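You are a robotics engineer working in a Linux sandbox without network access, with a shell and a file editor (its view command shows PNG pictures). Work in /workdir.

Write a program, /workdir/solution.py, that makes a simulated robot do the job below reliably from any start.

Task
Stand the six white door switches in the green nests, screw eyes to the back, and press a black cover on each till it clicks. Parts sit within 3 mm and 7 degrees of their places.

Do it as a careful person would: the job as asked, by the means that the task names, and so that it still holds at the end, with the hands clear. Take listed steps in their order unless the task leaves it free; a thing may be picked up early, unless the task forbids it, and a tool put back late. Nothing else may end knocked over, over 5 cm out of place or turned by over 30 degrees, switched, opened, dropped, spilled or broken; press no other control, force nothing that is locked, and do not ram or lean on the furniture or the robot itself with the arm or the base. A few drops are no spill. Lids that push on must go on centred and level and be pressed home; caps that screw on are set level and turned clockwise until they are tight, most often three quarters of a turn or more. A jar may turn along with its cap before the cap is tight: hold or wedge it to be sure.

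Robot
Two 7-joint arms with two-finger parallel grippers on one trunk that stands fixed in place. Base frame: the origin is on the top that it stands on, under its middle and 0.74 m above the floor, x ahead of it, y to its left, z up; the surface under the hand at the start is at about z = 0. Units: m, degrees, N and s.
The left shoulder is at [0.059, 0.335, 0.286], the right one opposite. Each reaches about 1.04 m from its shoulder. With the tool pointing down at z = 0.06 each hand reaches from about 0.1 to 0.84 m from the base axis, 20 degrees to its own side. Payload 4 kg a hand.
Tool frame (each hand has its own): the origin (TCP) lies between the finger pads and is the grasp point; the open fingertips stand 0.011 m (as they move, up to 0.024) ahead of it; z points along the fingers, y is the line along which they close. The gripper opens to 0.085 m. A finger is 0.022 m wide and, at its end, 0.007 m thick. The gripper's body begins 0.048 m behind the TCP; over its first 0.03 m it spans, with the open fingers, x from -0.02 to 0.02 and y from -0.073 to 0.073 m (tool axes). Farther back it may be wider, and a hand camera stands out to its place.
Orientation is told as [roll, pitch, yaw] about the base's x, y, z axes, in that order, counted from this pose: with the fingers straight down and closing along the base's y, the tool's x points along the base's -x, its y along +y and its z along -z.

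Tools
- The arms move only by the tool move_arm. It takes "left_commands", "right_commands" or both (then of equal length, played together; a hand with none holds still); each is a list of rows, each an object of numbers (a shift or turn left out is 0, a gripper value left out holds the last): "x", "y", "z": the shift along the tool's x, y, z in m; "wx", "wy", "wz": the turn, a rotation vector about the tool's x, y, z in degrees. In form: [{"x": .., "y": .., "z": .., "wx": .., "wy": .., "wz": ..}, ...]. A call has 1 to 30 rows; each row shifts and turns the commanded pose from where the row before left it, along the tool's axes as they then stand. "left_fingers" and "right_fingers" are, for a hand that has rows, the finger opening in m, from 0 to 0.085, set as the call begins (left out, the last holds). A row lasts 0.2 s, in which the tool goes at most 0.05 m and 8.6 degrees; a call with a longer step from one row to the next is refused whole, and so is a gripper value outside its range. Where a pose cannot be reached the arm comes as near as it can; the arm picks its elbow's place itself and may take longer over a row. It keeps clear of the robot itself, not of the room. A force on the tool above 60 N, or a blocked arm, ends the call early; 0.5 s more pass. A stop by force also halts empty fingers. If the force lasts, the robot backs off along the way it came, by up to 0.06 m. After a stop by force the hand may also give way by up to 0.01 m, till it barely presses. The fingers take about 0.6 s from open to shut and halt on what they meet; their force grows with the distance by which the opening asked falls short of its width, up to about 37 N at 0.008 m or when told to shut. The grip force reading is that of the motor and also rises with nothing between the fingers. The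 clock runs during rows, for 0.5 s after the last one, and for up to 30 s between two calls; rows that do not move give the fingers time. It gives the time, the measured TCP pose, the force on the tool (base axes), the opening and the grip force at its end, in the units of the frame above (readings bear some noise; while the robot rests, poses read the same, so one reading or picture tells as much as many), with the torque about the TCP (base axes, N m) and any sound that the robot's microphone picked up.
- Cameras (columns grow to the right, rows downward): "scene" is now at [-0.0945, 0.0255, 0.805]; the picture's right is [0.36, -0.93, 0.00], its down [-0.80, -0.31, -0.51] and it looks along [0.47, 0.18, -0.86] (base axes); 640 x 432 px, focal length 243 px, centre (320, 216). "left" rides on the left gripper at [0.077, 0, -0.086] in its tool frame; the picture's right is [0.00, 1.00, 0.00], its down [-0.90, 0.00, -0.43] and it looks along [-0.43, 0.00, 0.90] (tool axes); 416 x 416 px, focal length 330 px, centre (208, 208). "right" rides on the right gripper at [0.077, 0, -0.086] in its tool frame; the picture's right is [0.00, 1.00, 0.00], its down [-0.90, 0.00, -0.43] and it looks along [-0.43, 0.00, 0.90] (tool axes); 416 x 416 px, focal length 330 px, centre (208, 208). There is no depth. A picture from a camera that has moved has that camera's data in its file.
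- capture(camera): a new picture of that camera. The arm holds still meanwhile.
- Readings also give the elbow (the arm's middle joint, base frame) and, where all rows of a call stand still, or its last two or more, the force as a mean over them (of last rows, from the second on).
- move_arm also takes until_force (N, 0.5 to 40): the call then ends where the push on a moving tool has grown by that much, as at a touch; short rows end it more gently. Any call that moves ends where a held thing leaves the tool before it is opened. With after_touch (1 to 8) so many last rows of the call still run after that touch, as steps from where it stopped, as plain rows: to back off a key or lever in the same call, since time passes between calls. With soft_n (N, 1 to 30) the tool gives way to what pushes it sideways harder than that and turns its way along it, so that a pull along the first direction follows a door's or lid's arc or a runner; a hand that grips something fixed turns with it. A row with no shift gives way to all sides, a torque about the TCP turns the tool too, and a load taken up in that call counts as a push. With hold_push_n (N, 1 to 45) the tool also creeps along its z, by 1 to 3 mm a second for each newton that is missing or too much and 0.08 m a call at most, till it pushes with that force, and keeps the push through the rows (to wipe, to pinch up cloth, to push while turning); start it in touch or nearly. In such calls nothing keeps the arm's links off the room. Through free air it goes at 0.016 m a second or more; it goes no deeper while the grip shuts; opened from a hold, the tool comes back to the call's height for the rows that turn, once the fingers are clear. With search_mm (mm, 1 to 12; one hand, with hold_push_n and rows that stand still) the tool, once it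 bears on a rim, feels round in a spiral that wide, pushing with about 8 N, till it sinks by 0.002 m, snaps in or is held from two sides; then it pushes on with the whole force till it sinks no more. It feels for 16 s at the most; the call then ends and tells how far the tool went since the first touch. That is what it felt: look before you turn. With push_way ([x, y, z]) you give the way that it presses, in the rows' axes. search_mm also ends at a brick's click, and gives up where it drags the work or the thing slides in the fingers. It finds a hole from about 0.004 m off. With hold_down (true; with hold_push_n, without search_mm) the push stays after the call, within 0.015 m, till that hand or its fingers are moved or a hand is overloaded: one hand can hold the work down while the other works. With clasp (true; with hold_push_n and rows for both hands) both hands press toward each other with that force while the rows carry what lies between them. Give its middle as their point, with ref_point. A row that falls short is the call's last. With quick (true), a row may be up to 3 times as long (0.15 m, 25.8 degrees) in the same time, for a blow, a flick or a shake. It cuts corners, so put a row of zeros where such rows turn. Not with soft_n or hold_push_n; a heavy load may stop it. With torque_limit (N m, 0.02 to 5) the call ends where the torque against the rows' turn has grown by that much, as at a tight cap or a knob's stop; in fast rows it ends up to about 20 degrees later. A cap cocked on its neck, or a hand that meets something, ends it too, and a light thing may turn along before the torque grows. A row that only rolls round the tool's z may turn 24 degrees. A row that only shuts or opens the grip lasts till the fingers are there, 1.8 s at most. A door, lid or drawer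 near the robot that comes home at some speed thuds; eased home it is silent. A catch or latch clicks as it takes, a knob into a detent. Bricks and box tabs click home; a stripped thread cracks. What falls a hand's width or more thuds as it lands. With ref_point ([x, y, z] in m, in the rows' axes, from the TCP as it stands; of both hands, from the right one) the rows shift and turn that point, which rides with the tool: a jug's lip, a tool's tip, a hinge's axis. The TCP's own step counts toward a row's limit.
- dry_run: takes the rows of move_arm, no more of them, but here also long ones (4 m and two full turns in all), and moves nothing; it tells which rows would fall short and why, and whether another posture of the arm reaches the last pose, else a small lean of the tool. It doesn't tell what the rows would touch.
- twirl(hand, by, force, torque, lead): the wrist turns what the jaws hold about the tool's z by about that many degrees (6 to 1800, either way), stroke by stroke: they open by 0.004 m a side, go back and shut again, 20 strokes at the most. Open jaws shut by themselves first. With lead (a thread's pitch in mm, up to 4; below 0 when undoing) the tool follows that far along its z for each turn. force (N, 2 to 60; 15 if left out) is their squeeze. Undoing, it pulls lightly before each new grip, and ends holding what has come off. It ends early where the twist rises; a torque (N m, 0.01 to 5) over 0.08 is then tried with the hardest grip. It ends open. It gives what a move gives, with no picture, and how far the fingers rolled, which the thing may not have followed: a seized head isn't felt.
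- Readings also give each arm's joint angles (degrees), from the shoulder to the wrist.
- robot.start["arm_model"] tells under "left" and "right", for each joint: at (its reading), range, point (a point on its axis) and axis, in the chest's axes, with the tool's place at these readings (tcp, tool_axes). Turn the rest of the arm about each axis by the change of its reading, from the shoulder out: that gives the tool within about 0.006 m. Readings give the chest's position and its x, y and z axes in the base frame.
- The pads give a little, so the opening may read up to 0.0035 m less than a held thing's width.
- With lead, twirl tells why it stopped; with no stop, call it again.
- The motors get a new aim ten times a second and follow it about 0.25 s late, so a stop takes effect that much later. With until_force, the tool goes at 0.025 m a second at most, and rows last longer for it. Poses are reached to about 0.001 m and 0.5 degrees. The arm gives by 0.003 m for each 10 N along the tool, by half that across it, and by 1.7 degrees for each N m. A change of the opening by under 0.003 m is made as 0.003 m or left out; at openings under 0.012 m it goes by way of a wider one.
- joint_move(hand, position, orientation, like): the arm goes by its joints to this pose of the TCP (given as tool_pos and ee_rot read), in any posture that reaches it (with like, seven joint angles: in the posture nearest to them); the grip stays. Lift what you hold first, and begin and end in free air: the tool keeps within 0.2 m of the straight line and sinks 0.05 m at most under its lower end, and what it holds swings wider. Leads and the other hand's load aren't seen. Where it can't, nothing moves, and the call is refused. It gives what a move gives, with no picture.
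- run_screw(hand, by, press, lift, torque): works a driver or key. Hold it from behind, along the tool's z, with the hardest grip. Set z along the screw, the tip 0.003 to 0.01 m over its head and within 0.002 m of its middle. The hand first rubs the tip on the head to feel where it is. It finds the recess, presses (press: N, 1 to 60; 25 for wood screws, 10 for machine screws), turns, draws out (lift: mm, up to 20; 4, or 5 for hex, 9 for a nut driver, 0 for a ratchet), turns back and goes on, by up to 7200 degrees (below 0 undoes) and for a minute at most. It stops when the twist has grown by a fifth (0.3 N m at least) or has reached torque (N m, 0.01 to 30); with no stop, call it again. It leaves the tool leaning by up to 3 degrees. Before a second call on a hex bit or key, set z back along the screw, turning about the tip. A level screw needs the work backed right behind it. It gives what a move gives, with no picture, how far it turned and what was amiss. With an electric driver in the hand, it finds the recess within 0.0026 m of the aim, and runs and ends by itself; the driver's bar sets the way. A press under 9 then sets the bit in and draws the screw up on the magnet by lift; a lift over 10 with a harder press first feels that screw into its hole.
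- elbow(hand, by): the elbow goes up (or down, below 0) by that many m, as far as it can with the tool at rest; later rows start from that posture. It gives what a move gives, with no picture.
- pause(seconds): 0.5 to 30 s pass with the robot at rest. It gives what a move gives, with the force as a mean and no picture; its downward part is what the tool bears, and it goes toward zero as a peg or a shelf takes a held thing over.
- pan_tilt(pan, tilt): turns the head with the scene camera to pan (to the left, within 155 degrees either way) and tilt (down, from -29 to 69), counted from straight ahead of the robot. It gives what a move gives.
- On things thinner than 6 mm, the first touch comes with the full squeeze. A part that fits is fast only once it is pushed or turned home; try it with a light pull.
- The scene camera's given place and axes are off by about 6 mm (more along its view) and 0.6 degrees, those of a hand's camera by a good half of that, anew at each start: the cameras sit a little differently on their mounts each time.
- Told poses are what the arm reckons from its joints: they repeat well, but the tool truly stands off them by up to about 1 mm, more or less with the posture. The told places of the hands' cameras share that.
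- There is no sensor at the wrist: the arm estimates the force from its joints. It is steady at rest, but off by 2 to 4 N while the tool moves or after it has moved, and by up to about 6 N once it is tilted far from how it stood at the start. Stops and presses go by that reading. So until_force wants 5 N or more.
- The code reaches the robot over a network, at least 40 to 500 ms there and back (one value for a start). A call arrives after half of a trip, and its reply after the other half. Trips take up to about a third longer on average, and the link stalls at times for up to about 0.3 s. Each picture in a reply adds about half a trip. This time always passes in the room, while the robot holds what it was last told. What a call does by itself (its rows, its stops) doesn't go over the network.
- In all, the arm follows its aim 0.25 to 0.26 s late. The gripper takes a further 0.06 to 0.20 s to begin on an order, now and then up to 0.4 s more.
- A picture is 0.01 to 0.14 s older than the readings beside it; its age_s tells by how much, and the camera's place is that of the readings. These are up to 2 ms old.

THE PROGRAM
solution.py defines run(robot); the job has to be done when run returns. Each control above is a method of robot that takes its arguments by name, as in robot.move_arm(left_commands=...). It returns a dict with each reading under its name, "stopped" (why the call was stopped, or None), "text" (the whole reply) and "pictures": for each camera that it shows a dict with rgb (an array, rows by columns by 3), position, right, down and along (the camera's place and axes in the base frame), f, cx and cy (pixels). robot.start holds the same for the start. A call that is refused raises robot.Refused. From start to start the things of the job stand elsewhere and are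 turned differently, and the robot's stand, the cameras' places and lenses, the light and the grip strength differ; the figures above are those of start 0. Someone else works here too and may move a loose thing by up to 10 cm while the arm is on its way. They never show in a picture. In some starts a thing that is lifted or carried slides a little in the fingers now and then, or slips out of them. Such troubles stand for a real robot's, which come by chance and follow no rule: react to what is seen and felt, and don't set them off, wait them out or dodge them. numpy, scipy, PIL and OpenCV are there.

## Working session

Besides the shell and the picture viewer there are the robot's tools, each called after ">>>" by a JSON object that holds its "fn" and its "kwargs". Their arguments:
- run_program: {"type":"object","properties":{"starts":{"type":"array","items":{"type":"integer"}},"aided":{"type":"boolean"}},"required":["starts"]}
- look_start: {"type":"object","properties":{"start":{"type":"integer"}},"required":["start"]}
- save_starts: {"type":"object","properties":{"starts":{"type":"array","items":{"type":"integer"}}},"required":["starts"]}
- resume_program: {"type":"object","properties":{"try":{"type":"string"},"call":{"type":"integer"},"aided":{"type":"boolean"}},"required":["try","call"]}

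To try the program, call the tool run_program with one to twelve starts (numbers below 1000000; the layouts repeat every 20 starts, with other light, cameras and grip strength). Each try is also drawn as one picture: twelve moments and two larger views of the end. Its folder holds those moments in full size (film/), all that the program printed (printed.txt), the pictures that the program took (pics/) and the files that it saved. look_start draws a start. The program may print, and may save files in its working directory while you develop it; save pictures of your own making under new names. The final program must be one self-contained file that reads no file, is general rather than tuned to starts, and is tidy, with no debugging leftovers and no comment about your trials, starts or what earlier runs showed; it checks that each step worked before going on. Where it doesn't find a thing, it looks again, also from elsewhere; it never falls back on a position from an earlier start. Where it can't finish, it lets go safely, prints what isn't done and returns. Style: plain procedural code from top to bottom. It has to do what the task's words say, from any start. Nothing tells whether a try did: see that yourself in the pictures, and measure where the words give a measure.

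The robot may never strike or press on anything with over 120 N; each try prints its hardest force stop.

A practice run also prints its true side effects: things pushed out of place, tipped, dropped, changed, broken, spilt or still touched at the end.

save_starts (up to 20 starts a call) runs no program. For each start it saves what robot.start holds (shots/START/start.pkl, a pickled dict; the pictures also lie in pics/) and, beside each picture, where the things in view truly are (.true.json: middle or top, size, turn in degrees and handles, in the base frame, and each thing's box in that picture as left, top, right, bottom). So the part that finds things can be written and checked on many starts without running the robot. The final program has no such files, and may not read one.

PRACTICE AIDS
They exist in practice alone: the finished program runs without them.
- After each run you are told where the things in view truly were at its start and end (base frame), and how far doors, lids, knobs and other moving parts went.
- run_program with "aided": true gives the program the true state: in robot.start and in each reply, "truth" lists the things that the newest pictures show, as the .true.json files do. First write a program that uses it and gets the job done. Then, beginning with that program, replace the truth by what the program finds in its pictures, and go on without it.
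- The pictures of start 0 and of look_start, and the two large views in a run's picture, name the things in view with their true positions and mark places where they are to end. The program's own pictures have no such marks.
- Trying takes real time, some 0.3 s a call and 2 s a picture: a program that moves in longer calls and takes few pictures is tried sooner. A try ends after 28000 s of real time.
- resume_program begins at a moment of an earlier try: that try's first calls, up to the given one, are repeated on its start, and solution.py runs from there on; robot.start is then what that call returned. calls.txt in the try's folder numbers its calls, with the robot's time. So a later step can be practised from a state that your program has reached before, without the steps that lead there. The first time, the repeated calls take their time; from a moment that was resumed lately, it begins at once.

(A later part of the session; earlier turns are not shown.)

```bash
cd /workdir; cat src/1_shapes.py src/2_vision.py
```

```text
"""Stand six door switches in the nests of the fixture and press a cover on each.

Lengths are in mm and angles in degrees. A pose is a 4 x 4 matrix, in the base frame unless said otherwise.
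Things are found by fitting the edges of their known shapes to the pictures of the hand cameras.
"""
import math
from functools import lru_cache
from itertools import islice, product
from types import SimpleNamespace as Record

import cv2
import numpy as np
from scipy.spatial import KDTree
from scipy.spatial.transform import Rotation


# ---------------------------------------------------------------- poses

def turn(x=0.0, y=0.0, z=0.0):
    return Rotation.from_euler("xyz", [x, y, z], degrees=True).as_matrix()


def frame(place=(0, 0, 0), axes=None):
    pose = np.eye(4)
    pose[:3, 3] = place
    if axes is not None:
        pose[:3, :3] = axes
    return pose


def inv(pose):
    return frame(-pose[:3, :3].T @ pose[:3, 3], pose[:3, :3].T)


def apply(pose, points):
    return np.asarray(points, float) @ pose[:3, :3].T + pose[:3, 3]


def raised(pose, by):
    return frame((0, 0, by)) @ pose


def nudge(step):
    """The pose change for a shift and a rotation vector."""
    return frame(step[:3], Rotation.from_rotvec(step[3:], degrees=True).as_matrix())


def gap(start, end):
    """The shift and the rotation vector from one pose to another, in the axes of the first."""
    change = inv(start) @ end
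    return np.r_[change[:3, 3], Rotation.from_matrix(change[:3, :3]).as_rotvec(degrees=True)]


def close(one, other, mm, degrees):
    step = gap(one, other)
    return length(step[:3]) <= mm and length(step[3:]) <= degrees


def length(vectors):
    return np.linalg.norm(vectors, axis=-1)


def unit(vectors):
    return vectors / np.maximum(length(vectors), 1e-9)[..., None]


def swing(start, end):
    """The rotation vector that takes one direction to another by the shortest way."""
    axis = np.cross(start, end)
    return unit(axis) * math.degrees(math.atan2(length(axis), np.dot(start, end)))


# ---------------------------------------------------------------- shapes

UP = np.array([0.0, 0.0, 1.0])


def rect(x0, x1, half):
    return np.array([[x0, -half], [x1, -half], [x1, half], [x0, half]], float)


def arc(x, y, radius, start=0, end=337.5, count=16):
    angles = np.radians(np.linspace(start, end, count))
    return np.c_[x + radius * np.cos(angles), y + radius * np.sin(angles)]


def at_height(outline, z):
    return np.c_[outline, np.full(len(outline), float(z))]


def solid(outline, z0, z1, upper=None, show=("bottom", "top", "side"), skip=lambda a, b: False):
    """A convex piece over an anticlockwise outline. An edge is its two ends and the normals of its two faces."""
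    low, high = at_height(outline, z0), at_height(outline if upper is None else upper, z1)
    side = unit(np.cross(np.roll(low, -1, 0) - low, high - low))
    edges = []
    for i in range(len(low)):
        kinds = dict(bottom=(low[i - 1], low[i], -UP, side[i - 1]), top=(high[i - 1], high[i], UP, side[i - 1]),
                     side=(low[i], high[i], side[i - 1], side[i]))
        edges += [kinds[name] for name in show if not skip(*kinds[name][:2])]
    planes = np.r_[np.c_[side, (side * low).sum(1)], [[0, 0, 1, z1], [0, 0, -1, -z0]]]
    return Record(edges=edges, planes=[planes], corners=[np.r_[low, high]])


def rim(outline, z):
    """The outline of a hole in a level face."""
    points = at_height(outline, z)
    return Record(edges=[(points[i - 1], points[i], UP, 0 * UP) for i in range(len(points))], planes=[], corners=[])


def moved(piece, pose):
    axes, place = pose[:3, :3], pose[:3, 3]
    return Record(edges=[(apply(pose, a), apply(pose, b), axes @ m, axes @ n) for a, b, m, n in piece.edges],
                  planes=[np.c_[p[:, :3] @ axes.T, p[:, 3] + p[:, :3] @ axes.T @ place] for p in piece.planes],
                  corners=[apply(pose, corners) for corners in piece.corners])


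def shape_of(pieces, spacing):
    """Join pieces into a shape: points along its edges, and its convex bodies as planes and as corners."""
    rows = []
    for a, b, m, n in (edge for piece in pieces for edge in piece.edges):
        count = max(1, round(length(b - a) / spacing))
        rows += [np.r_[a + (b - a) * (i + 0.5) / count, unit(b - a), m, n] for i in range(count)]
    rows = np.array(rows)
    corners = [c for piece in pieces for c in piece.corners]
    return Record(points=rows[:, :3], ways=rows[:, 3:6], normals=(rows[:, 6:9], rows[:, 9:]), corners=corners,
                  planes=[p for piece in pieces for p in piece.planes], hull=np.vstack(corners))


NESTS = [frame((x, y, 0)) for x in (37, -37) for y in (54, 0, -54)]
PLATE = rect(-71.4, 79.6, 87.5)
PLATE_TOP = 10.0


def fixture_shape():
    """The origin is on the bench under the middle of the six pockets; x points to the pins that bear the eyes."""
    nest = [solid(rect(-17.8, 17.8, 12), PLATE_TOP, 26, skip=lambda a, b: min(a[0], b[0]) > 0 and a[2] < 25),
            rim(rect(-13.8, 13.8, 8.9), 26),
            solid(rect(17.8, 30, 12), PLATE_TOP, 21, skip=lambda a, b: max(a[0], b[0]) < 19),
            solid(arc(23.7, 0, 4.25), 21, 34.3, show=["top"])]
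    plate = solid(PLATE, 0, PLATE_TOP, show=["top", "side"])
    return shape_of([plate] + [moved(piece, place) for place in NESTS for piece in nest], 2.0)


def switch_shape():
    """The origin is under the middle of the body; x points to the screw eye and z along the plunger."""
    flange = np.r_[[[-13.2, -8.7]], arc(21.9, 0, 8.7, -90, 90, 13), [[-13.2, 8.7]]]
    return shape_of([
        solid(rect(-11.5, 0.9, 6.8), 0, 24.5, show=["bottom", "side"], skip=lambda a, b: a[0] > 0 and b[2] > 20),
        solid(rect(0.88, 0.9, 6.8), 0, 6.5, show=["side"], skip=lambda a, b: a[0] < 0.89),
        solid(rect(0.9, 3.8, 6.8), 8.2, 24.5, show=[]),
        solid(rect(3.8, 11.5, 6.8), 6.5, 24.5, show=["bottom", "side"], skip=lambda a, b: a[0] < 4 and b[2] > 20),
        solid(flange, 24.5, 26),
        rim(arc(22.4, 0, 3.5), 26),
        solid(rect(-11.9, 8.9, 7.2), 26, 27.3, show=["top"]),
        solid(arc(-4.6, 0, 2.6), 27.3, 38.5)], 1.0)


def cover_shape():
    """The origin is under the middle; x points to the hole and z along the boot."""
    square_end = np.r_[arc(-20.4, 6.6, 4.2, 90, 180, 5), arc(-20.4, -6.6, 4.2, 180, 270, 5), [[0.4, -10.8], [0.4, 10.8]]]
    round_end = np.r_[[[0.4, -10.8]], arc(13.9, 0, 10.8, -90, 90, 13), [[0.4, 10.8]]]
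    return shape_of([
        solid(square_end, 0, 5.6, skip=lambda a, b: min(a[0], b[0]) > 0),
        solid(round_end, 0, 6.8, skip=lambda a, b: max(a[0], b[0]) < 1 and a[2] < 1),
        rim(arc(13.8, 0, 4.8), 6.8),
        solid(arc(-13.6, 0, 10.7), 5.6, 9, show=[]),
        solid(arc(-13.6, 0, 10.7), 9, 15.4, arc(-13.6, 0, 5.65), show=["bottom", "side"]),
        solid(arc(-13.6, 0, 4.9), 15.4, 18.7, show=["top", "side"])], 1.0)


def fingertip(opening):
    """How far the fingertips stand ahead of the TCP."""
    return math.sqrt(57.15 ** 2 - (opening / 2 - 5.5) ** 2) - 32.4


@lru_cache(None)
def pads_shape(opening):
    """The two finger pads, in the tool frame."""
    tip, inner, outer = fingertip(opening), opening / 2 + 0.2, opening / 2 + 6.85
    root = tip - 37.4
    outline = np.r_[[[-10.9, root], [10.9, root]], arc(6, tip - 4.9, 4.9, 0, 90, 4), arc(-6, tip - 4.9, 4.9, 90, 180, 4)]
    pieces = []
    for side in (1, -1):
        pad = solid(outline, *sorted((side * inner, side * outer)),
                    skip=lambda a, b: min(a[0], b[0]) < (10.8 if a[2] == b[2] == side * outer else 0 if a[2] != b[2] else -99))
        seam = side * (inner + 1.5)
        pad.edges.append((np.array([10.9, root, seam]), np.array([10.9, tip - 4.9, seam]), np.eye(3)[0], 0 * UP))
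        pieces.append(moved(pad, frame(axes=turn(90))))
    return shape_of(pieces, 1.0)


def finger_pieces(opening):
    """Bodies that enclose the fingers, their links and the palm, in the tool frame."""
    tip, y = fingertip(opening), opening / 2
    knuckle = 60 + 13 * math.sin(opening / 54)
    outlines = [([(y, tip - 38), (y + 7.2, tip - 38), (y + 7.2, tip), (y, tip)], 11),
                ([(y + 7, tip - 40), (y + 15, tip - 40), (y + 13.5, tip - 6), (y + 7, tip - 6)], 8),
                ([(6, -85), (45, -92), (knuckle, -78), (y + 31, tip - 44), (y + 10, tip - 36), (y, tip - 42)], 20)]
    across = frame(axes=[[0, 0, 1], [1, 0, 0], [0, 1, 0]])
    finger = [moved(solid(np.array(outline, float), -half, half), across) for outline, half in outlines]
    return finger + [moved(piece, frame(axes=turn(z=180))) for piece in finger] + [solid(rect(-20, 20, 26), -100, -48)]


@lru_cache(None)
def fingers_shape(opening):
    return shape_of(finger_pieces(opening), 4.0)


@lru_cache(None)
def hand_points(opening):
    """Points all over the gripper, its cameras and the wrist, in the tool frame."""
    rest = [solid(arc(0, 0, 41), -250, -98), solid(arc(0, 0, 52), -360, -250),
            solid(rect(35, 97, 18), -125, -82), solid(rect(30, 80, 48), -172, -135)]
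    fingers = fingers_shape(opening)
    return np.r_[fingers.points, fingers.hull, shape_of(rest, 10.0).points]


# ---------------------------------------------------------------- what is known of the robot and the parts

DOWN = np.diag([-1.0, 1.0, -1.0])
MOUNT = frame((77, 0, -86), turn(y=-25.5) @ turn(z=90))
SIDE = dict(left=1, right=-1)
SHOULDER = {hand: np.array([60.0, 330.0 * side, 286.0]) for hand, side in SIDE.items()}
WRIST = np.array([0.0, 0.0, -309.0])
PARKING = dict(left=40, right=0)
OPEN = 85


def grasp(tip, axes, width):
    """A way to hold a part: the pose of the tool in the part's frame when the fingertips end at tip."""
    return Record(pose=frame(tip - axes[:, 2] * fingertip(width), axes), width=width, opening=round(width + 15))


def cross_grasps(leans, tip_of, width):
    """Grasps that close along a part's y, with the wrist leaning to its x and the camera on either side."""
    return [grasp(np.array(tip_of(lean)), turn(y=lean) @ DOWN @ turn(z=flip), width) for flip in (0, 180) for lean in leans]


def corner_drop(lean):
    return 11 * abs(math.sin(math.radians(lean)))


def switch_tip(lean):
    return 0.5, 0, 17.8 + corner_drop(lean)


def cover_tip(lean):
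    return -3 - 0.15 * lean, 0, 1.4 + corner_drop(lean)


FIXTURE = fixture_shape()

# seat: the pose in its nest; hover: the height over it at which the part is still free to move sideways;
# rests: how it can lie on the bench; fitting: grasps to fit it with; others: grasps that serve only to shift it.
SWITCH = Record(name="switch", shape=switch_shape(), middle=np.array([2.0, 0, 17]), seat=frame((0, 0, PLATE_TOP)), hover=21,
                rests=[turn(y=43), turn(y=-94), turn(x=95), turn(x=-95), turn(y=160)],
                fitting=cross_grasps((-15, -24, -33, -43, -5), switch_tip, 17.6),
                others=cross_grasps((-55, -70), switch_tip, 17.6))
COVER = Record(name="cover", shape=cover_shape(), middle=np.array([-2.0, 0, 6]), seat=frame((9, 0, 33)), hover=19,
               rests=[turn(), turn(y=162), turn(x=100), turn(x=-100)],
               fitting=cross_grasps((0, -10, 10), cover_tip, 22.4),
               others=cross_grasps((-20, 20, -32, 32, -45, 45), cover_tip, 22.4))

job = Record()


# ---------------------------------------------------------------- fitting shapes to pictures

def picture(shot, hand, tool, opening):
    """A picture with its brightness evened out, the pixels that aren't blue bench, and the edges by direction."""
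    rgb = cv2.GaussianBlur(shot["rgb"].astype(np.float32), (0, 0), 0.5)
    red, green, blue = np.moveaxis(cv2.GaussianBlur(rgb, (0, 0), 0.7), 2, 0)
    tint = (blue - red) / (blue + red + 10)
    bluish = (tint > 0.6 * np.percentile(tint, 95)) & (blue > green) & (blue > 0.6 * np.percentile(blue, 90))
    bench_tint, bench_blue = (np.median(tint[bluish]), np.median(blue[bluish])) if bluish.any() else (1.0, 255.0)
    other = np.maximum((0.8 - tint / bench_tint) / 0.4, (0.55 - blue / bench_blue) / 0.25)
    greens = green > 1.06 * np.maximum(red, blue) + 2
    rgb *= 200 / bench_blue
    soft = cv2.GaussianBlur(np.sqrt(rgb + 8), (0, 0), 0.6)
    lines = cv2.Canny(np.clip(soft * 12, 0, 255).astype(np.uint8), 18, 30, L2gradient=True) > 0
    return Record(hand=hand, tool=tool, opening=opening, camera=tool @ job.mount[hand], rgb=rgb, greens=greens,
                  other=(other > 0.5) | greens, edges=edge_maps(soft), lines=lines, size=np.array(blue.shape[::-1]),
                  focal=shot["f"], centre=np.array([shot["cx"], shot["cy"]]) - 0.5)


def edge_maps(soft):
    """How clearly each pixel lies on an edge, for eight directions of the edge's normal."""
    across, down = (cv2.Sobel(soft, cv2.CV_32F, *order, scale=1 / 8) for order in ((1, 0), (0, 1)))
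    slope = [length(across * math.cos(angle) + down * math.sin(angle)) for angle in np.arange(8) * math.pi / 8]
    return np.array([cv2.GaussianBlur(np.tanh(np.maximum(slope[i] - slope[i - 4], 0) / 0.5), (0, 0), 0.6) for i in range(8)])


def project(pic, points):
    """Pixels of points that are given in the camera's frame."""
    return points[..., :2] / np.maximum(points[..., 2:], 1) * pic.focal + pic.centre


def pixel_normals(pic, points, ways):
    along = unit(project(pic, points + 0.1 * ways) - project(pic, points))
    return np.stack([-along[..., 1], along[..., 0]], -1)


def on_level(pic, pixels, z):
    """Where the rays through pixels meet the height z."""
    flat = (np.asarray(pixels, float) - pic.centre) / pic.focal
    rays = np.concatenate([flat, np.ones_like(flat[..., :1])], -1) @ pic.camera[:3, :3].T
    return pic.camera[:3, 3] + rays * (z - pic.camera[2, 3]) / np.minimum(rays[..., 2:], -0.05)


def hidden(points, eye, shape):
    """Which points have a body of the shape between them and the eye."""
    behind = np.zeros(len(points), bool)
    for planes in shape.planes:
        rate = (eye - points) @ planes[:, :3].T
        part = (planes[:, 3] - 0.1 - points @ planes[:, :3].T) / np.where(np.abs(rate) < 1e-9, 1e-9, rate)
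        enter, leave = np.where(rate < 0, part, -np.inf).max(1), np.where(rate >= 0, part, np.inf).min(1)
        behind |= (enter < leave) & (leave > 0) & (enter < 1)
    return behind


def visible(pic, shape, pose, blockers):
    """The indices of the shape's edge points that the picture shows. A blocker is a shape and its pose."""
    eye = apply(inv(pose), pic.camera[:3, 3])
    sight = unit(eye - shape.points)
    first, second = ((sight * normal).sum(1) for normal in shape.normals)
    crease = (shape.normals[0] * shape.normals[1]).sum(1) < 0.8
    pixels = project(pic, apply(inv(pic.camera) @ pose, shape.points))
    index = np.flatnonzero(((first * second < 0) | crease & (np.maximum(first, second) > 0))
                           & (np.abs((sight * shape.ways).sum(1)) < 0.97)
                           & (pixels > 4).all(1) & (pixels < pic.size - 5).all(1))
    for other, place in [(shape, pose)] + blockers:
        index = index[~hidden(apply(inv(place) @ pose, shape.points[index]), apply(inv(place), pic.camera[:3, 3]), other)]
< truncated lines 334-388 >
..._shift))]
                weighted = slopes.T * (0.7 * weights / (1 + (miss / (0.3 * reach)) ** 2) ** 2)
                normal_matrix, pull = normal_matrix + weighted @ slopes, pull - weighted @ miss
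            step += np.linalg.solve(normal_matrix, pull)
    scores = []
    for pic, *edges in views:
        points, ways = in_camera(*edges)
        pixels, _, weights = find_edges(pic, points, ways, 2)
        scores.append((np.sqrt(weights) * np.exp(-(length(pixels - project(pic, points)) / 0.9) ** 2)).mean())
    return pivot @ nudge(step) @ local, float(np.mean(scores)) if scores else 0.0


def search(pics, shape, pose, pivot, spread, blockers, grid, tries=3):
    """Like refine, but from the best of a grid of steps, which gives the values for each of the six freedoms."""
    steps, local = np.array(list(product(*grid)), float), inv(pivot) @ pose
    turns = Rotation.from_rotvec(steps[:, 3:], degrees=True).as_matrix().transpose(0, 2, 1)
    scores = np.zeros(len(steps))
    for pic in pics:
        index = visible(pic, shape, pose, blockers(pic))
        index = index[::len(index) // 100 + 1]
        to_camera = inv(pic.camera) @ pivot
        points = apply(to_camera, apply(local, shape.points[index]) @ turns + steps[:, None, :3])
        scores += edge_score(pic, points, shape.ways[index] @ local[:3, :3].T @ turns @ to_camera[:3, :3].T)
    fits = [refine(pics, shape, pose, pivot, spread, blockers)]
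    for _ in range(tries):
        best = steps[scores.argmax()]
        fits.append(refine(pics, shape, pose, pivot, spread, blockers, best, (3, 2, 2, 1.5)))
        scores[length((steps - best) / spread) < 0.6] = 0
    return max(fits, key=lambda fit: fit[1])


def span(half, step):
    return np.arange(-half, half + 0.01, step)


def silhouette(pic, things, grow=0, corner=(0, 0), size=None):
    """The pixels that things cover, each a shape and its pose, in the whole picture or in a window of it."""
    mask = np.zeros(tuple(pic.size if size is None else size)[::-1], np.uint8)
    for shape, pose in things:
        to_camera = inv(pic.camera) @ pose
        for corners in shape.corners:
            pixels = np.clip(project(pic, apply(to_camera, corners)) - corner, -2e4, 2e4)
            cv2.fillConvexPoly(mask, cv2.convexHull(np.rint(pixels * 8).astype(np.int32)), 1, shift=3)
    return grown(mask, grow)


def grown(mask, by):
    return cv2.dilate(mask.astype(np.uint8), disc(by)) > 0


def disc(radius):
    return cv2.getStructuringElement(cv2.MORPH_ELLIPSE, (2 * radius + 1,) * 2)


# ---------------------------------------------------------------- the map of the bench

CELL = 2.0
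MAP_CORNER = np.array([-300.0, -900.0])
MAP_SIZE = (900, 600)
TALLEST = 280.0


def cells(points):
    """Column and row in the map; columns run along x."""
    return np.clip((points[..., :2] - MAP_CORNER) / CELL, 0, np.array(MAP_SIZE[::-1]) - 1).astype(np.int32)


def from_above(pic, image, z=0.0):
    """An image in the picture's pixels, laid onto the map at the height z."""
    box = np.array([[0, 0], [1, 0], [1, 1], [0, 1]]) * 100.0 + pic.centre - 50
    places = (on_level(pic, box, z)[:, :2] - MAP_CORNER) / CELL - 0.5
    warp = cv2.getPerspectiveTransform(box.astype(np.float32), places.astype(np.float32))
    return cv2.warpPerspective(image.astype(np.float32), warp, MAP_SIZE[::-1])


def large_regions(mask, area):
    _, labels, stats, _ = cv2.connectedComponentsWithStats(mask.astype(np.uint8))
    return mask & (stats[:, cv2.CC_STAT_AREA] > area)[labels]


def height_map(without=()):
    """How high things stand on the bench. Large unknown regions count as boards that rise towards the back."""
    taken = cv2.morphologyEx((~job.free).astype(np.uint8), cv2.MORPH_OPEN, disc(2)) > 0
    bench = np.flatnonzero(job.free.sum(0) > 100)
    if len(bench):
        taken[:, :bench[0] + 5] = False  # open air before the bench's front edge
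    large = large_regions(taken, 6000 / CELL ** 2)
    column = np.arange(MAP_SIZE[1])
    depth = (column - np.maximum.accumulate(np.where(large, -MAP_SIZE[1], column), axis=1)) * CELL
    heights = cv2.dilate(np.where(large, np.minimum(15 + 2.75 * depth, TALLEST), 30 * taken).astype(np.float32), disc(2))
    bodies = [apply(pose, corners) for shape, pose in fixed_things(without) + loose_things(without) for corners in shape.corners]
    bodies += [at_height(arc(*shoulder[:2], 50), 400) for shoulder in SHOULDER.values()] + [at_height(arc(0, 0, 40), 800)]
    known = np.zeros(MAP_SIZE, np.float32)
    for body in sorted(bodies, key=lambda body: body[:, 2].max()):
        cv2.fillConvexPoly(known, cv2.convexHull(cells(body)), float(body[:, 2].max()))
    return np.maximum(heights, cv2.dilate(known, disc(1)))


def room(heights, points, pose):
    """The least height of the tool's points over what is below them."""
    placed = apply(pose, points)
    column, row = cells(placed).T
    return (placed[:, 2] - heights[row, column]).min()


# ---------------------------------------------------------------- finding things

def except_for(parts, without):
    return [part for part in parts if not any(part is other for other in without)]


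def fixed_things(without=()):
    if job.fixture is None:
        return []
    return [(FIXTURE, job.fixture)] + [(part.kind.shape, job.fixture @ part.pose) for part in except_for(sum(job.fitted, []), without)]


def loose_things(without=()):
    return [(part.kind.shape, part.pose) for part in except_for(job.loose, without)]


def hand_things(pic):
    held = [(job.held.kind.shape, pic.tool @ job.held.pose)] if job.held else []
    return [(fingers_shape(round(pic.opening)), pic.tool)] + held


def calibrate(pics):
    """Find where a camera truly sits on its hand, from the pads in pictures at different openings."""
    hand = pics[0].hand
    trials = [Record(**{**vars(pic), "camera": frame((0, 1000 * i, 0)) @ MOUNT}) for i, pic in enumerate(pics)]
    mounts = []
    for pic in trials:
        pic.camera = MOUNT
        pose, score = search([pic], pads_shape(pic.opening), np.eye(4), MOUNT, (3, 3, 6, 0.35, 0.35, 0.35), lambda _: [],
                             (span(8, 0.5), span(8, 0.5), span(15, 1.5), [0], [0], [0]))
        mounts.append((gap(MOUNT, inv(pose) @ MOUNT), score))
        note("calibrate", hand, pic.opening, mounts[-1][0].round(2), round(score, 2))  #D
    if min(score for _, score in mounts) > 0.4 and length(np.ptp([step[:3] for step, _ in mounts], axis=0)) < 1.5:
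        job.mount[hand] = MOUNT @ nudge(np.mean([step for step, _ in mounts], 0))
        job.calibrated.add(hand)


def find_fixture(pics):
    """Find the pattern of the six green nests, then fit the fixture's shape there."""
    best = (0.35, None, None)
    for pic in pics:
        greens = from_above(pic, pic.greens, 22)
        for yaw in span(40, 5):
            pattern = np.zeros((131, 131), np.float32)
            for outline, value in [(at_height(PLATE, 0), -1)] + [(apply(nest, at_height(rect(-19, 31, 13), 0)), 1) for nest in NESTS]:
                cv2.fillConvexPoly(pattern, np.rint((outline @ turn(z=yaw).T)[:, :2] / CELL + 65).astype(np.int32), value)
            pattern /= np.where(pattern > 0, (pattern > 0).sum(), (pattern < 0).sum())
            _, score, _, corner = cv2.minMaxLoc(cv2.matchTemplate(greens, pattern, cv2.TM_CCORR))
            if score > best[0]:
                best = (score, pic, frame((*(MAP_CORNER + (np.array(corner) + 65.5) * CELL), 0), turn(z=yaw)))
    score, pic, pose = best
    note("nest pattern", round(score, 2), pose)  #D
    if pic:
        pose, score = search([pic], FIXTURE, pose, pose, (6, 6, 0.5, 0.05, 0.05, 4), hand_things,
                             (span(9, 1.5), span(9, 1.5), [0], [0], [0], span(4, 1)))
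        note("fixture", round(score, 2), pose)  #D
        job.fixture = pose if score > 0.3 else None


def refit_fixture(pic):
    """Bring the fixture's pose into line with this picture; says whether it was seen."""
    pose, score = refine([pic], FIXTURE, job.fixture, job.fixture, (3, 3, 1.5, 0.15, 0.15, 1),
                         lambda pic: hand_things(pic) + fixed_things()[1:], reaches=(8, 5, 3, 2, 1.5))
    note("  refit fixture", round(score, 2), pose)  #D
    show(pic, FIXTURE, pose, hand_things(pic) + fixed_things()[1:])  #D
    if score > 0.3:
        job.fixture = pose
    return score > 0.3


def middle(part):
    return apply(part.pose, part.kind.middle)


def resting(kind, axes, place, floor=0.0):
    """The pose of a part that lies on the floor with its middle over a place."""
    origin = np.asarray(place[:2]) - (axes @ kind.middle)[:2]
    return frame((*origin, floor - (kind.shape.hull @ axes[2]).min()), axes)


def explained(pic, shape, pose, blockers, region):
    """The share of the picture's lines in a region that lie on edges of the shape."""
    points = apply(inv(pic.camera) @ pose, shape.points[visible(pic, shape, pose, blockers)])
    lines = np.argwhere(pic.lines & region)[:, ::-1]
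    if len(points) == 0 or len(lines) == 0:
        return 0.0
    return float((KDTree(project(pic, points)).query(lines)[0] < math.hypot(1.1, 0.5 * pic.focal / points[0, 2])).mean())


def fit_loose(pic, kind, pose, evidence):
    """Fit a part on the bench. Its score joins the edges with how well it covers a patch that isn't bench."""
    pivot = frame(apply(pose, kind.middle))
    pose, edges = refine([pic], kind.shape, pose, pivot, (4, 4, 0.7, 1, 1, 8), hand_things)
    mask = silhouette(pic, [(kind.shape, pose)])
    inside, around = evidence[mask], evidence[grown(mask, 4) & ~grown(mask, 1)]
    part = Record(kind=kind, pose=pose, seen=pic, score=0.0)
    if np.count_nonzero(inside) > 0.7 * max(len(inside), 30) and mask[[0, -1]].sum() + mask[:, [0, -1]].sum() == 0:
        filled, spilt = (inside > 0).sum() / np.count_nonzero(inside), (around > 0).mean()
        lines = explained(pic, kind.shape, pose, hand_things(pic), grown(mask, 3) & (evidence != 0))
        part.score = math.sqrt(edges) * lines * filled * (1 - spilt)
        part.detail = (round(edges, 2), round(lines, 2), round(float(filled), 2), round(float(spilt), 2), np.percentile(pic.rgb[mask][:, 0], [20, 50, 80]).round())  #D
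    return part


def recognise(pic, box, evidence):
    """The part that best explains the patch in a box of the picture."""
    centre = box[:2] + box[2:] // 2
    place = on_level(pic, centre, 8)
    half, play = math.ceil(40 * pic.focal / apply(inv(pic.camera), place)[2]), int(box[2:].max() // 3)
    window = cv2.getRectSubPix(evidence, (2 * (half + play) + 1,) * 2, tuple(map(float, centre)))
    guesses = []
    for kind in (SWITCH, COVER):
        for rest, yaw in product(kind.rests, range(0, 360, 15)):
            axes = turn(z=yaw) @ rest
            mask = silhouette(pic, [(kind.shape, resting(kind, axes, place))], 0, centre - half, (2 * half + 1,) * 2)
            _, score, _, spot = cv2.minMaxLoc(cv2.matchTemplate(window, mask.astype(np.float32), cv2.TM_CCORR))
            guesses.append((score, kind, resting(kind, axes, on_level(pic, centre + spot - play, 8))))
    guesses.sort(key=lambda guess: -guess[0])
    return max((fit_loose(pic, kind, pose, evidence) for _, kind, pose in guesses[:14]), key=lambda part: part.score)


def take_stock(pic):
    """Bring the list of loose parts and the map into line with a picture."""
    usable = ~silhouette(pic, hand_things(pic), 4) & ~silhouette(pic, fixed_things(), 2)
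    job.free |= from_above(pic, usable & ~pic.other | silhouette(pic, fixed_things(), 3)) > 0.5
    evidence = np.where(usable, np.where(grown(pic.other & usable, 1), 1, -1), 0).astype(np.float32)

    def accept(part):
        job.loose = [other for other in job.loose if length(middle(other) - middle(part)) > 16] + [part]
        mask = silhouette(pic, [(part.kind.shape, part.pose)], 2)
        job.free |= from_above(pic, grown(mask, 2)) > 0.5
        evidence[mask] = 0
        note("  see", part.kind.name, round(part.score, 2), part.detail, part.pose)  #D
        show(pic, part.kind.shape, part.pose, hand_things(pic))  #D

    for part in list(job.loose):
        again = fit_loose(pic, part.kind, part.pose, evidence)
        inside = evidence[silhouette(pic, [(part.kind.shape, part.pose)])]
        if again.score > SURE:
            accept(again)
        elif len(inside) > 100 and (inside < 0).mean() > 0.6:
            job.loose = [other for other in job.loose if other is not part]
            note("  gone", part.kind.name, part.pose)  #D

    patches = cv2.morphologyEx((evidence > 0).astype(np.uint8), cv2.MORPH_OPEN, disc(2))
    count, labels, stats, centres = cv2.connectedComponentsWithStats(patches)
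    for label in range(1, count):
        mm_per_pixel = apply(inv(pic.camera), on_level(pic, centres[label], 8))[2] / pic.focal
        box, area = stats[label, :4], stats[label, 4] * mm_per_pixel ** 2
        whole = (box[:2] > 0).all() and (box[:2] + box[2:] < pic.size).all()
        if whole and 250 < area < 3500 and box[2:].max() * mm_per_pixel < 120 and mm_per_pixel < 1.6:
            part = recognise(pic, box, evidence)
            if part.score > LIKELY:
                accept(part)
            elif not (silhouette(pic, loose_things()) & (labels == label)).any() and (evidence[grown(labels == label, 2)] != 0).all():
                job.free &= from_above(pic, labels == label) < 0.5
                note("  unknown", part.kind.name, round(part.score, 2), getattr(part, "detail", ""), round(area), part.pose)  #D


SURE, LIKELY = 0.5, 0.42


def find_in_hand(pic):
    """Fit the held part between the pads, where it may have slid or turned; says whether it was seen."""
    part, hold = job.held, job.held.grasp
    pivot = pic.tool @ frame((0, 0, fingertip(hold.width) - 4))
    pose, score = search([pic], part.kind.shape, pic.tool @ part.pose, pivot, (3, 0.3, 2, 0.5, 5, 0.5),
                         lambda pic: [(pads_shape(round(pic.opening, 1)), pic.tool)],
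                         (span(8, 1), [0], span(8, 1), [0], span(24, 3), [0]))
    note("  in hand", round(score, 2), gap(pivot, pose @ inv(pic.tool @ part.pose) @ pivot).round(2))  #D
    show(pic, part.kind.shape, pose, [(pads_shape(round(pic.opening, 1)), pic.tool)])  #D
    if score > 0.3:
        part.pose = inv(pic.tool) @ pose
    return score > 0.3


def find_in_nest(pic, kind, nest):
    """The part's pose on the fixture if the picture shows it seated in this nest."""
    seat = job.fixture @ NESTS[nest] @ kind.seat
    blockers = hand_things(pic) + fixed_things()
    pose, score = refine([pic], kind.shape, seat, seat @ frame(kind.middle), (1.5, 1.5, 1.5, 3, 3, 3), lambda _: blockers,
                         reaches=(5, 3, 2, 1.5))
    note("  in nest", kind.name, nest, round(score, 2), gap(seat, pose).round(2))  #D
    show(pic, kind.shape, pose, blockers)  #D
    return inv(job.fixture) @ pose if score > 0.3 and close(seat, pose, 2.5, 5) else None
```

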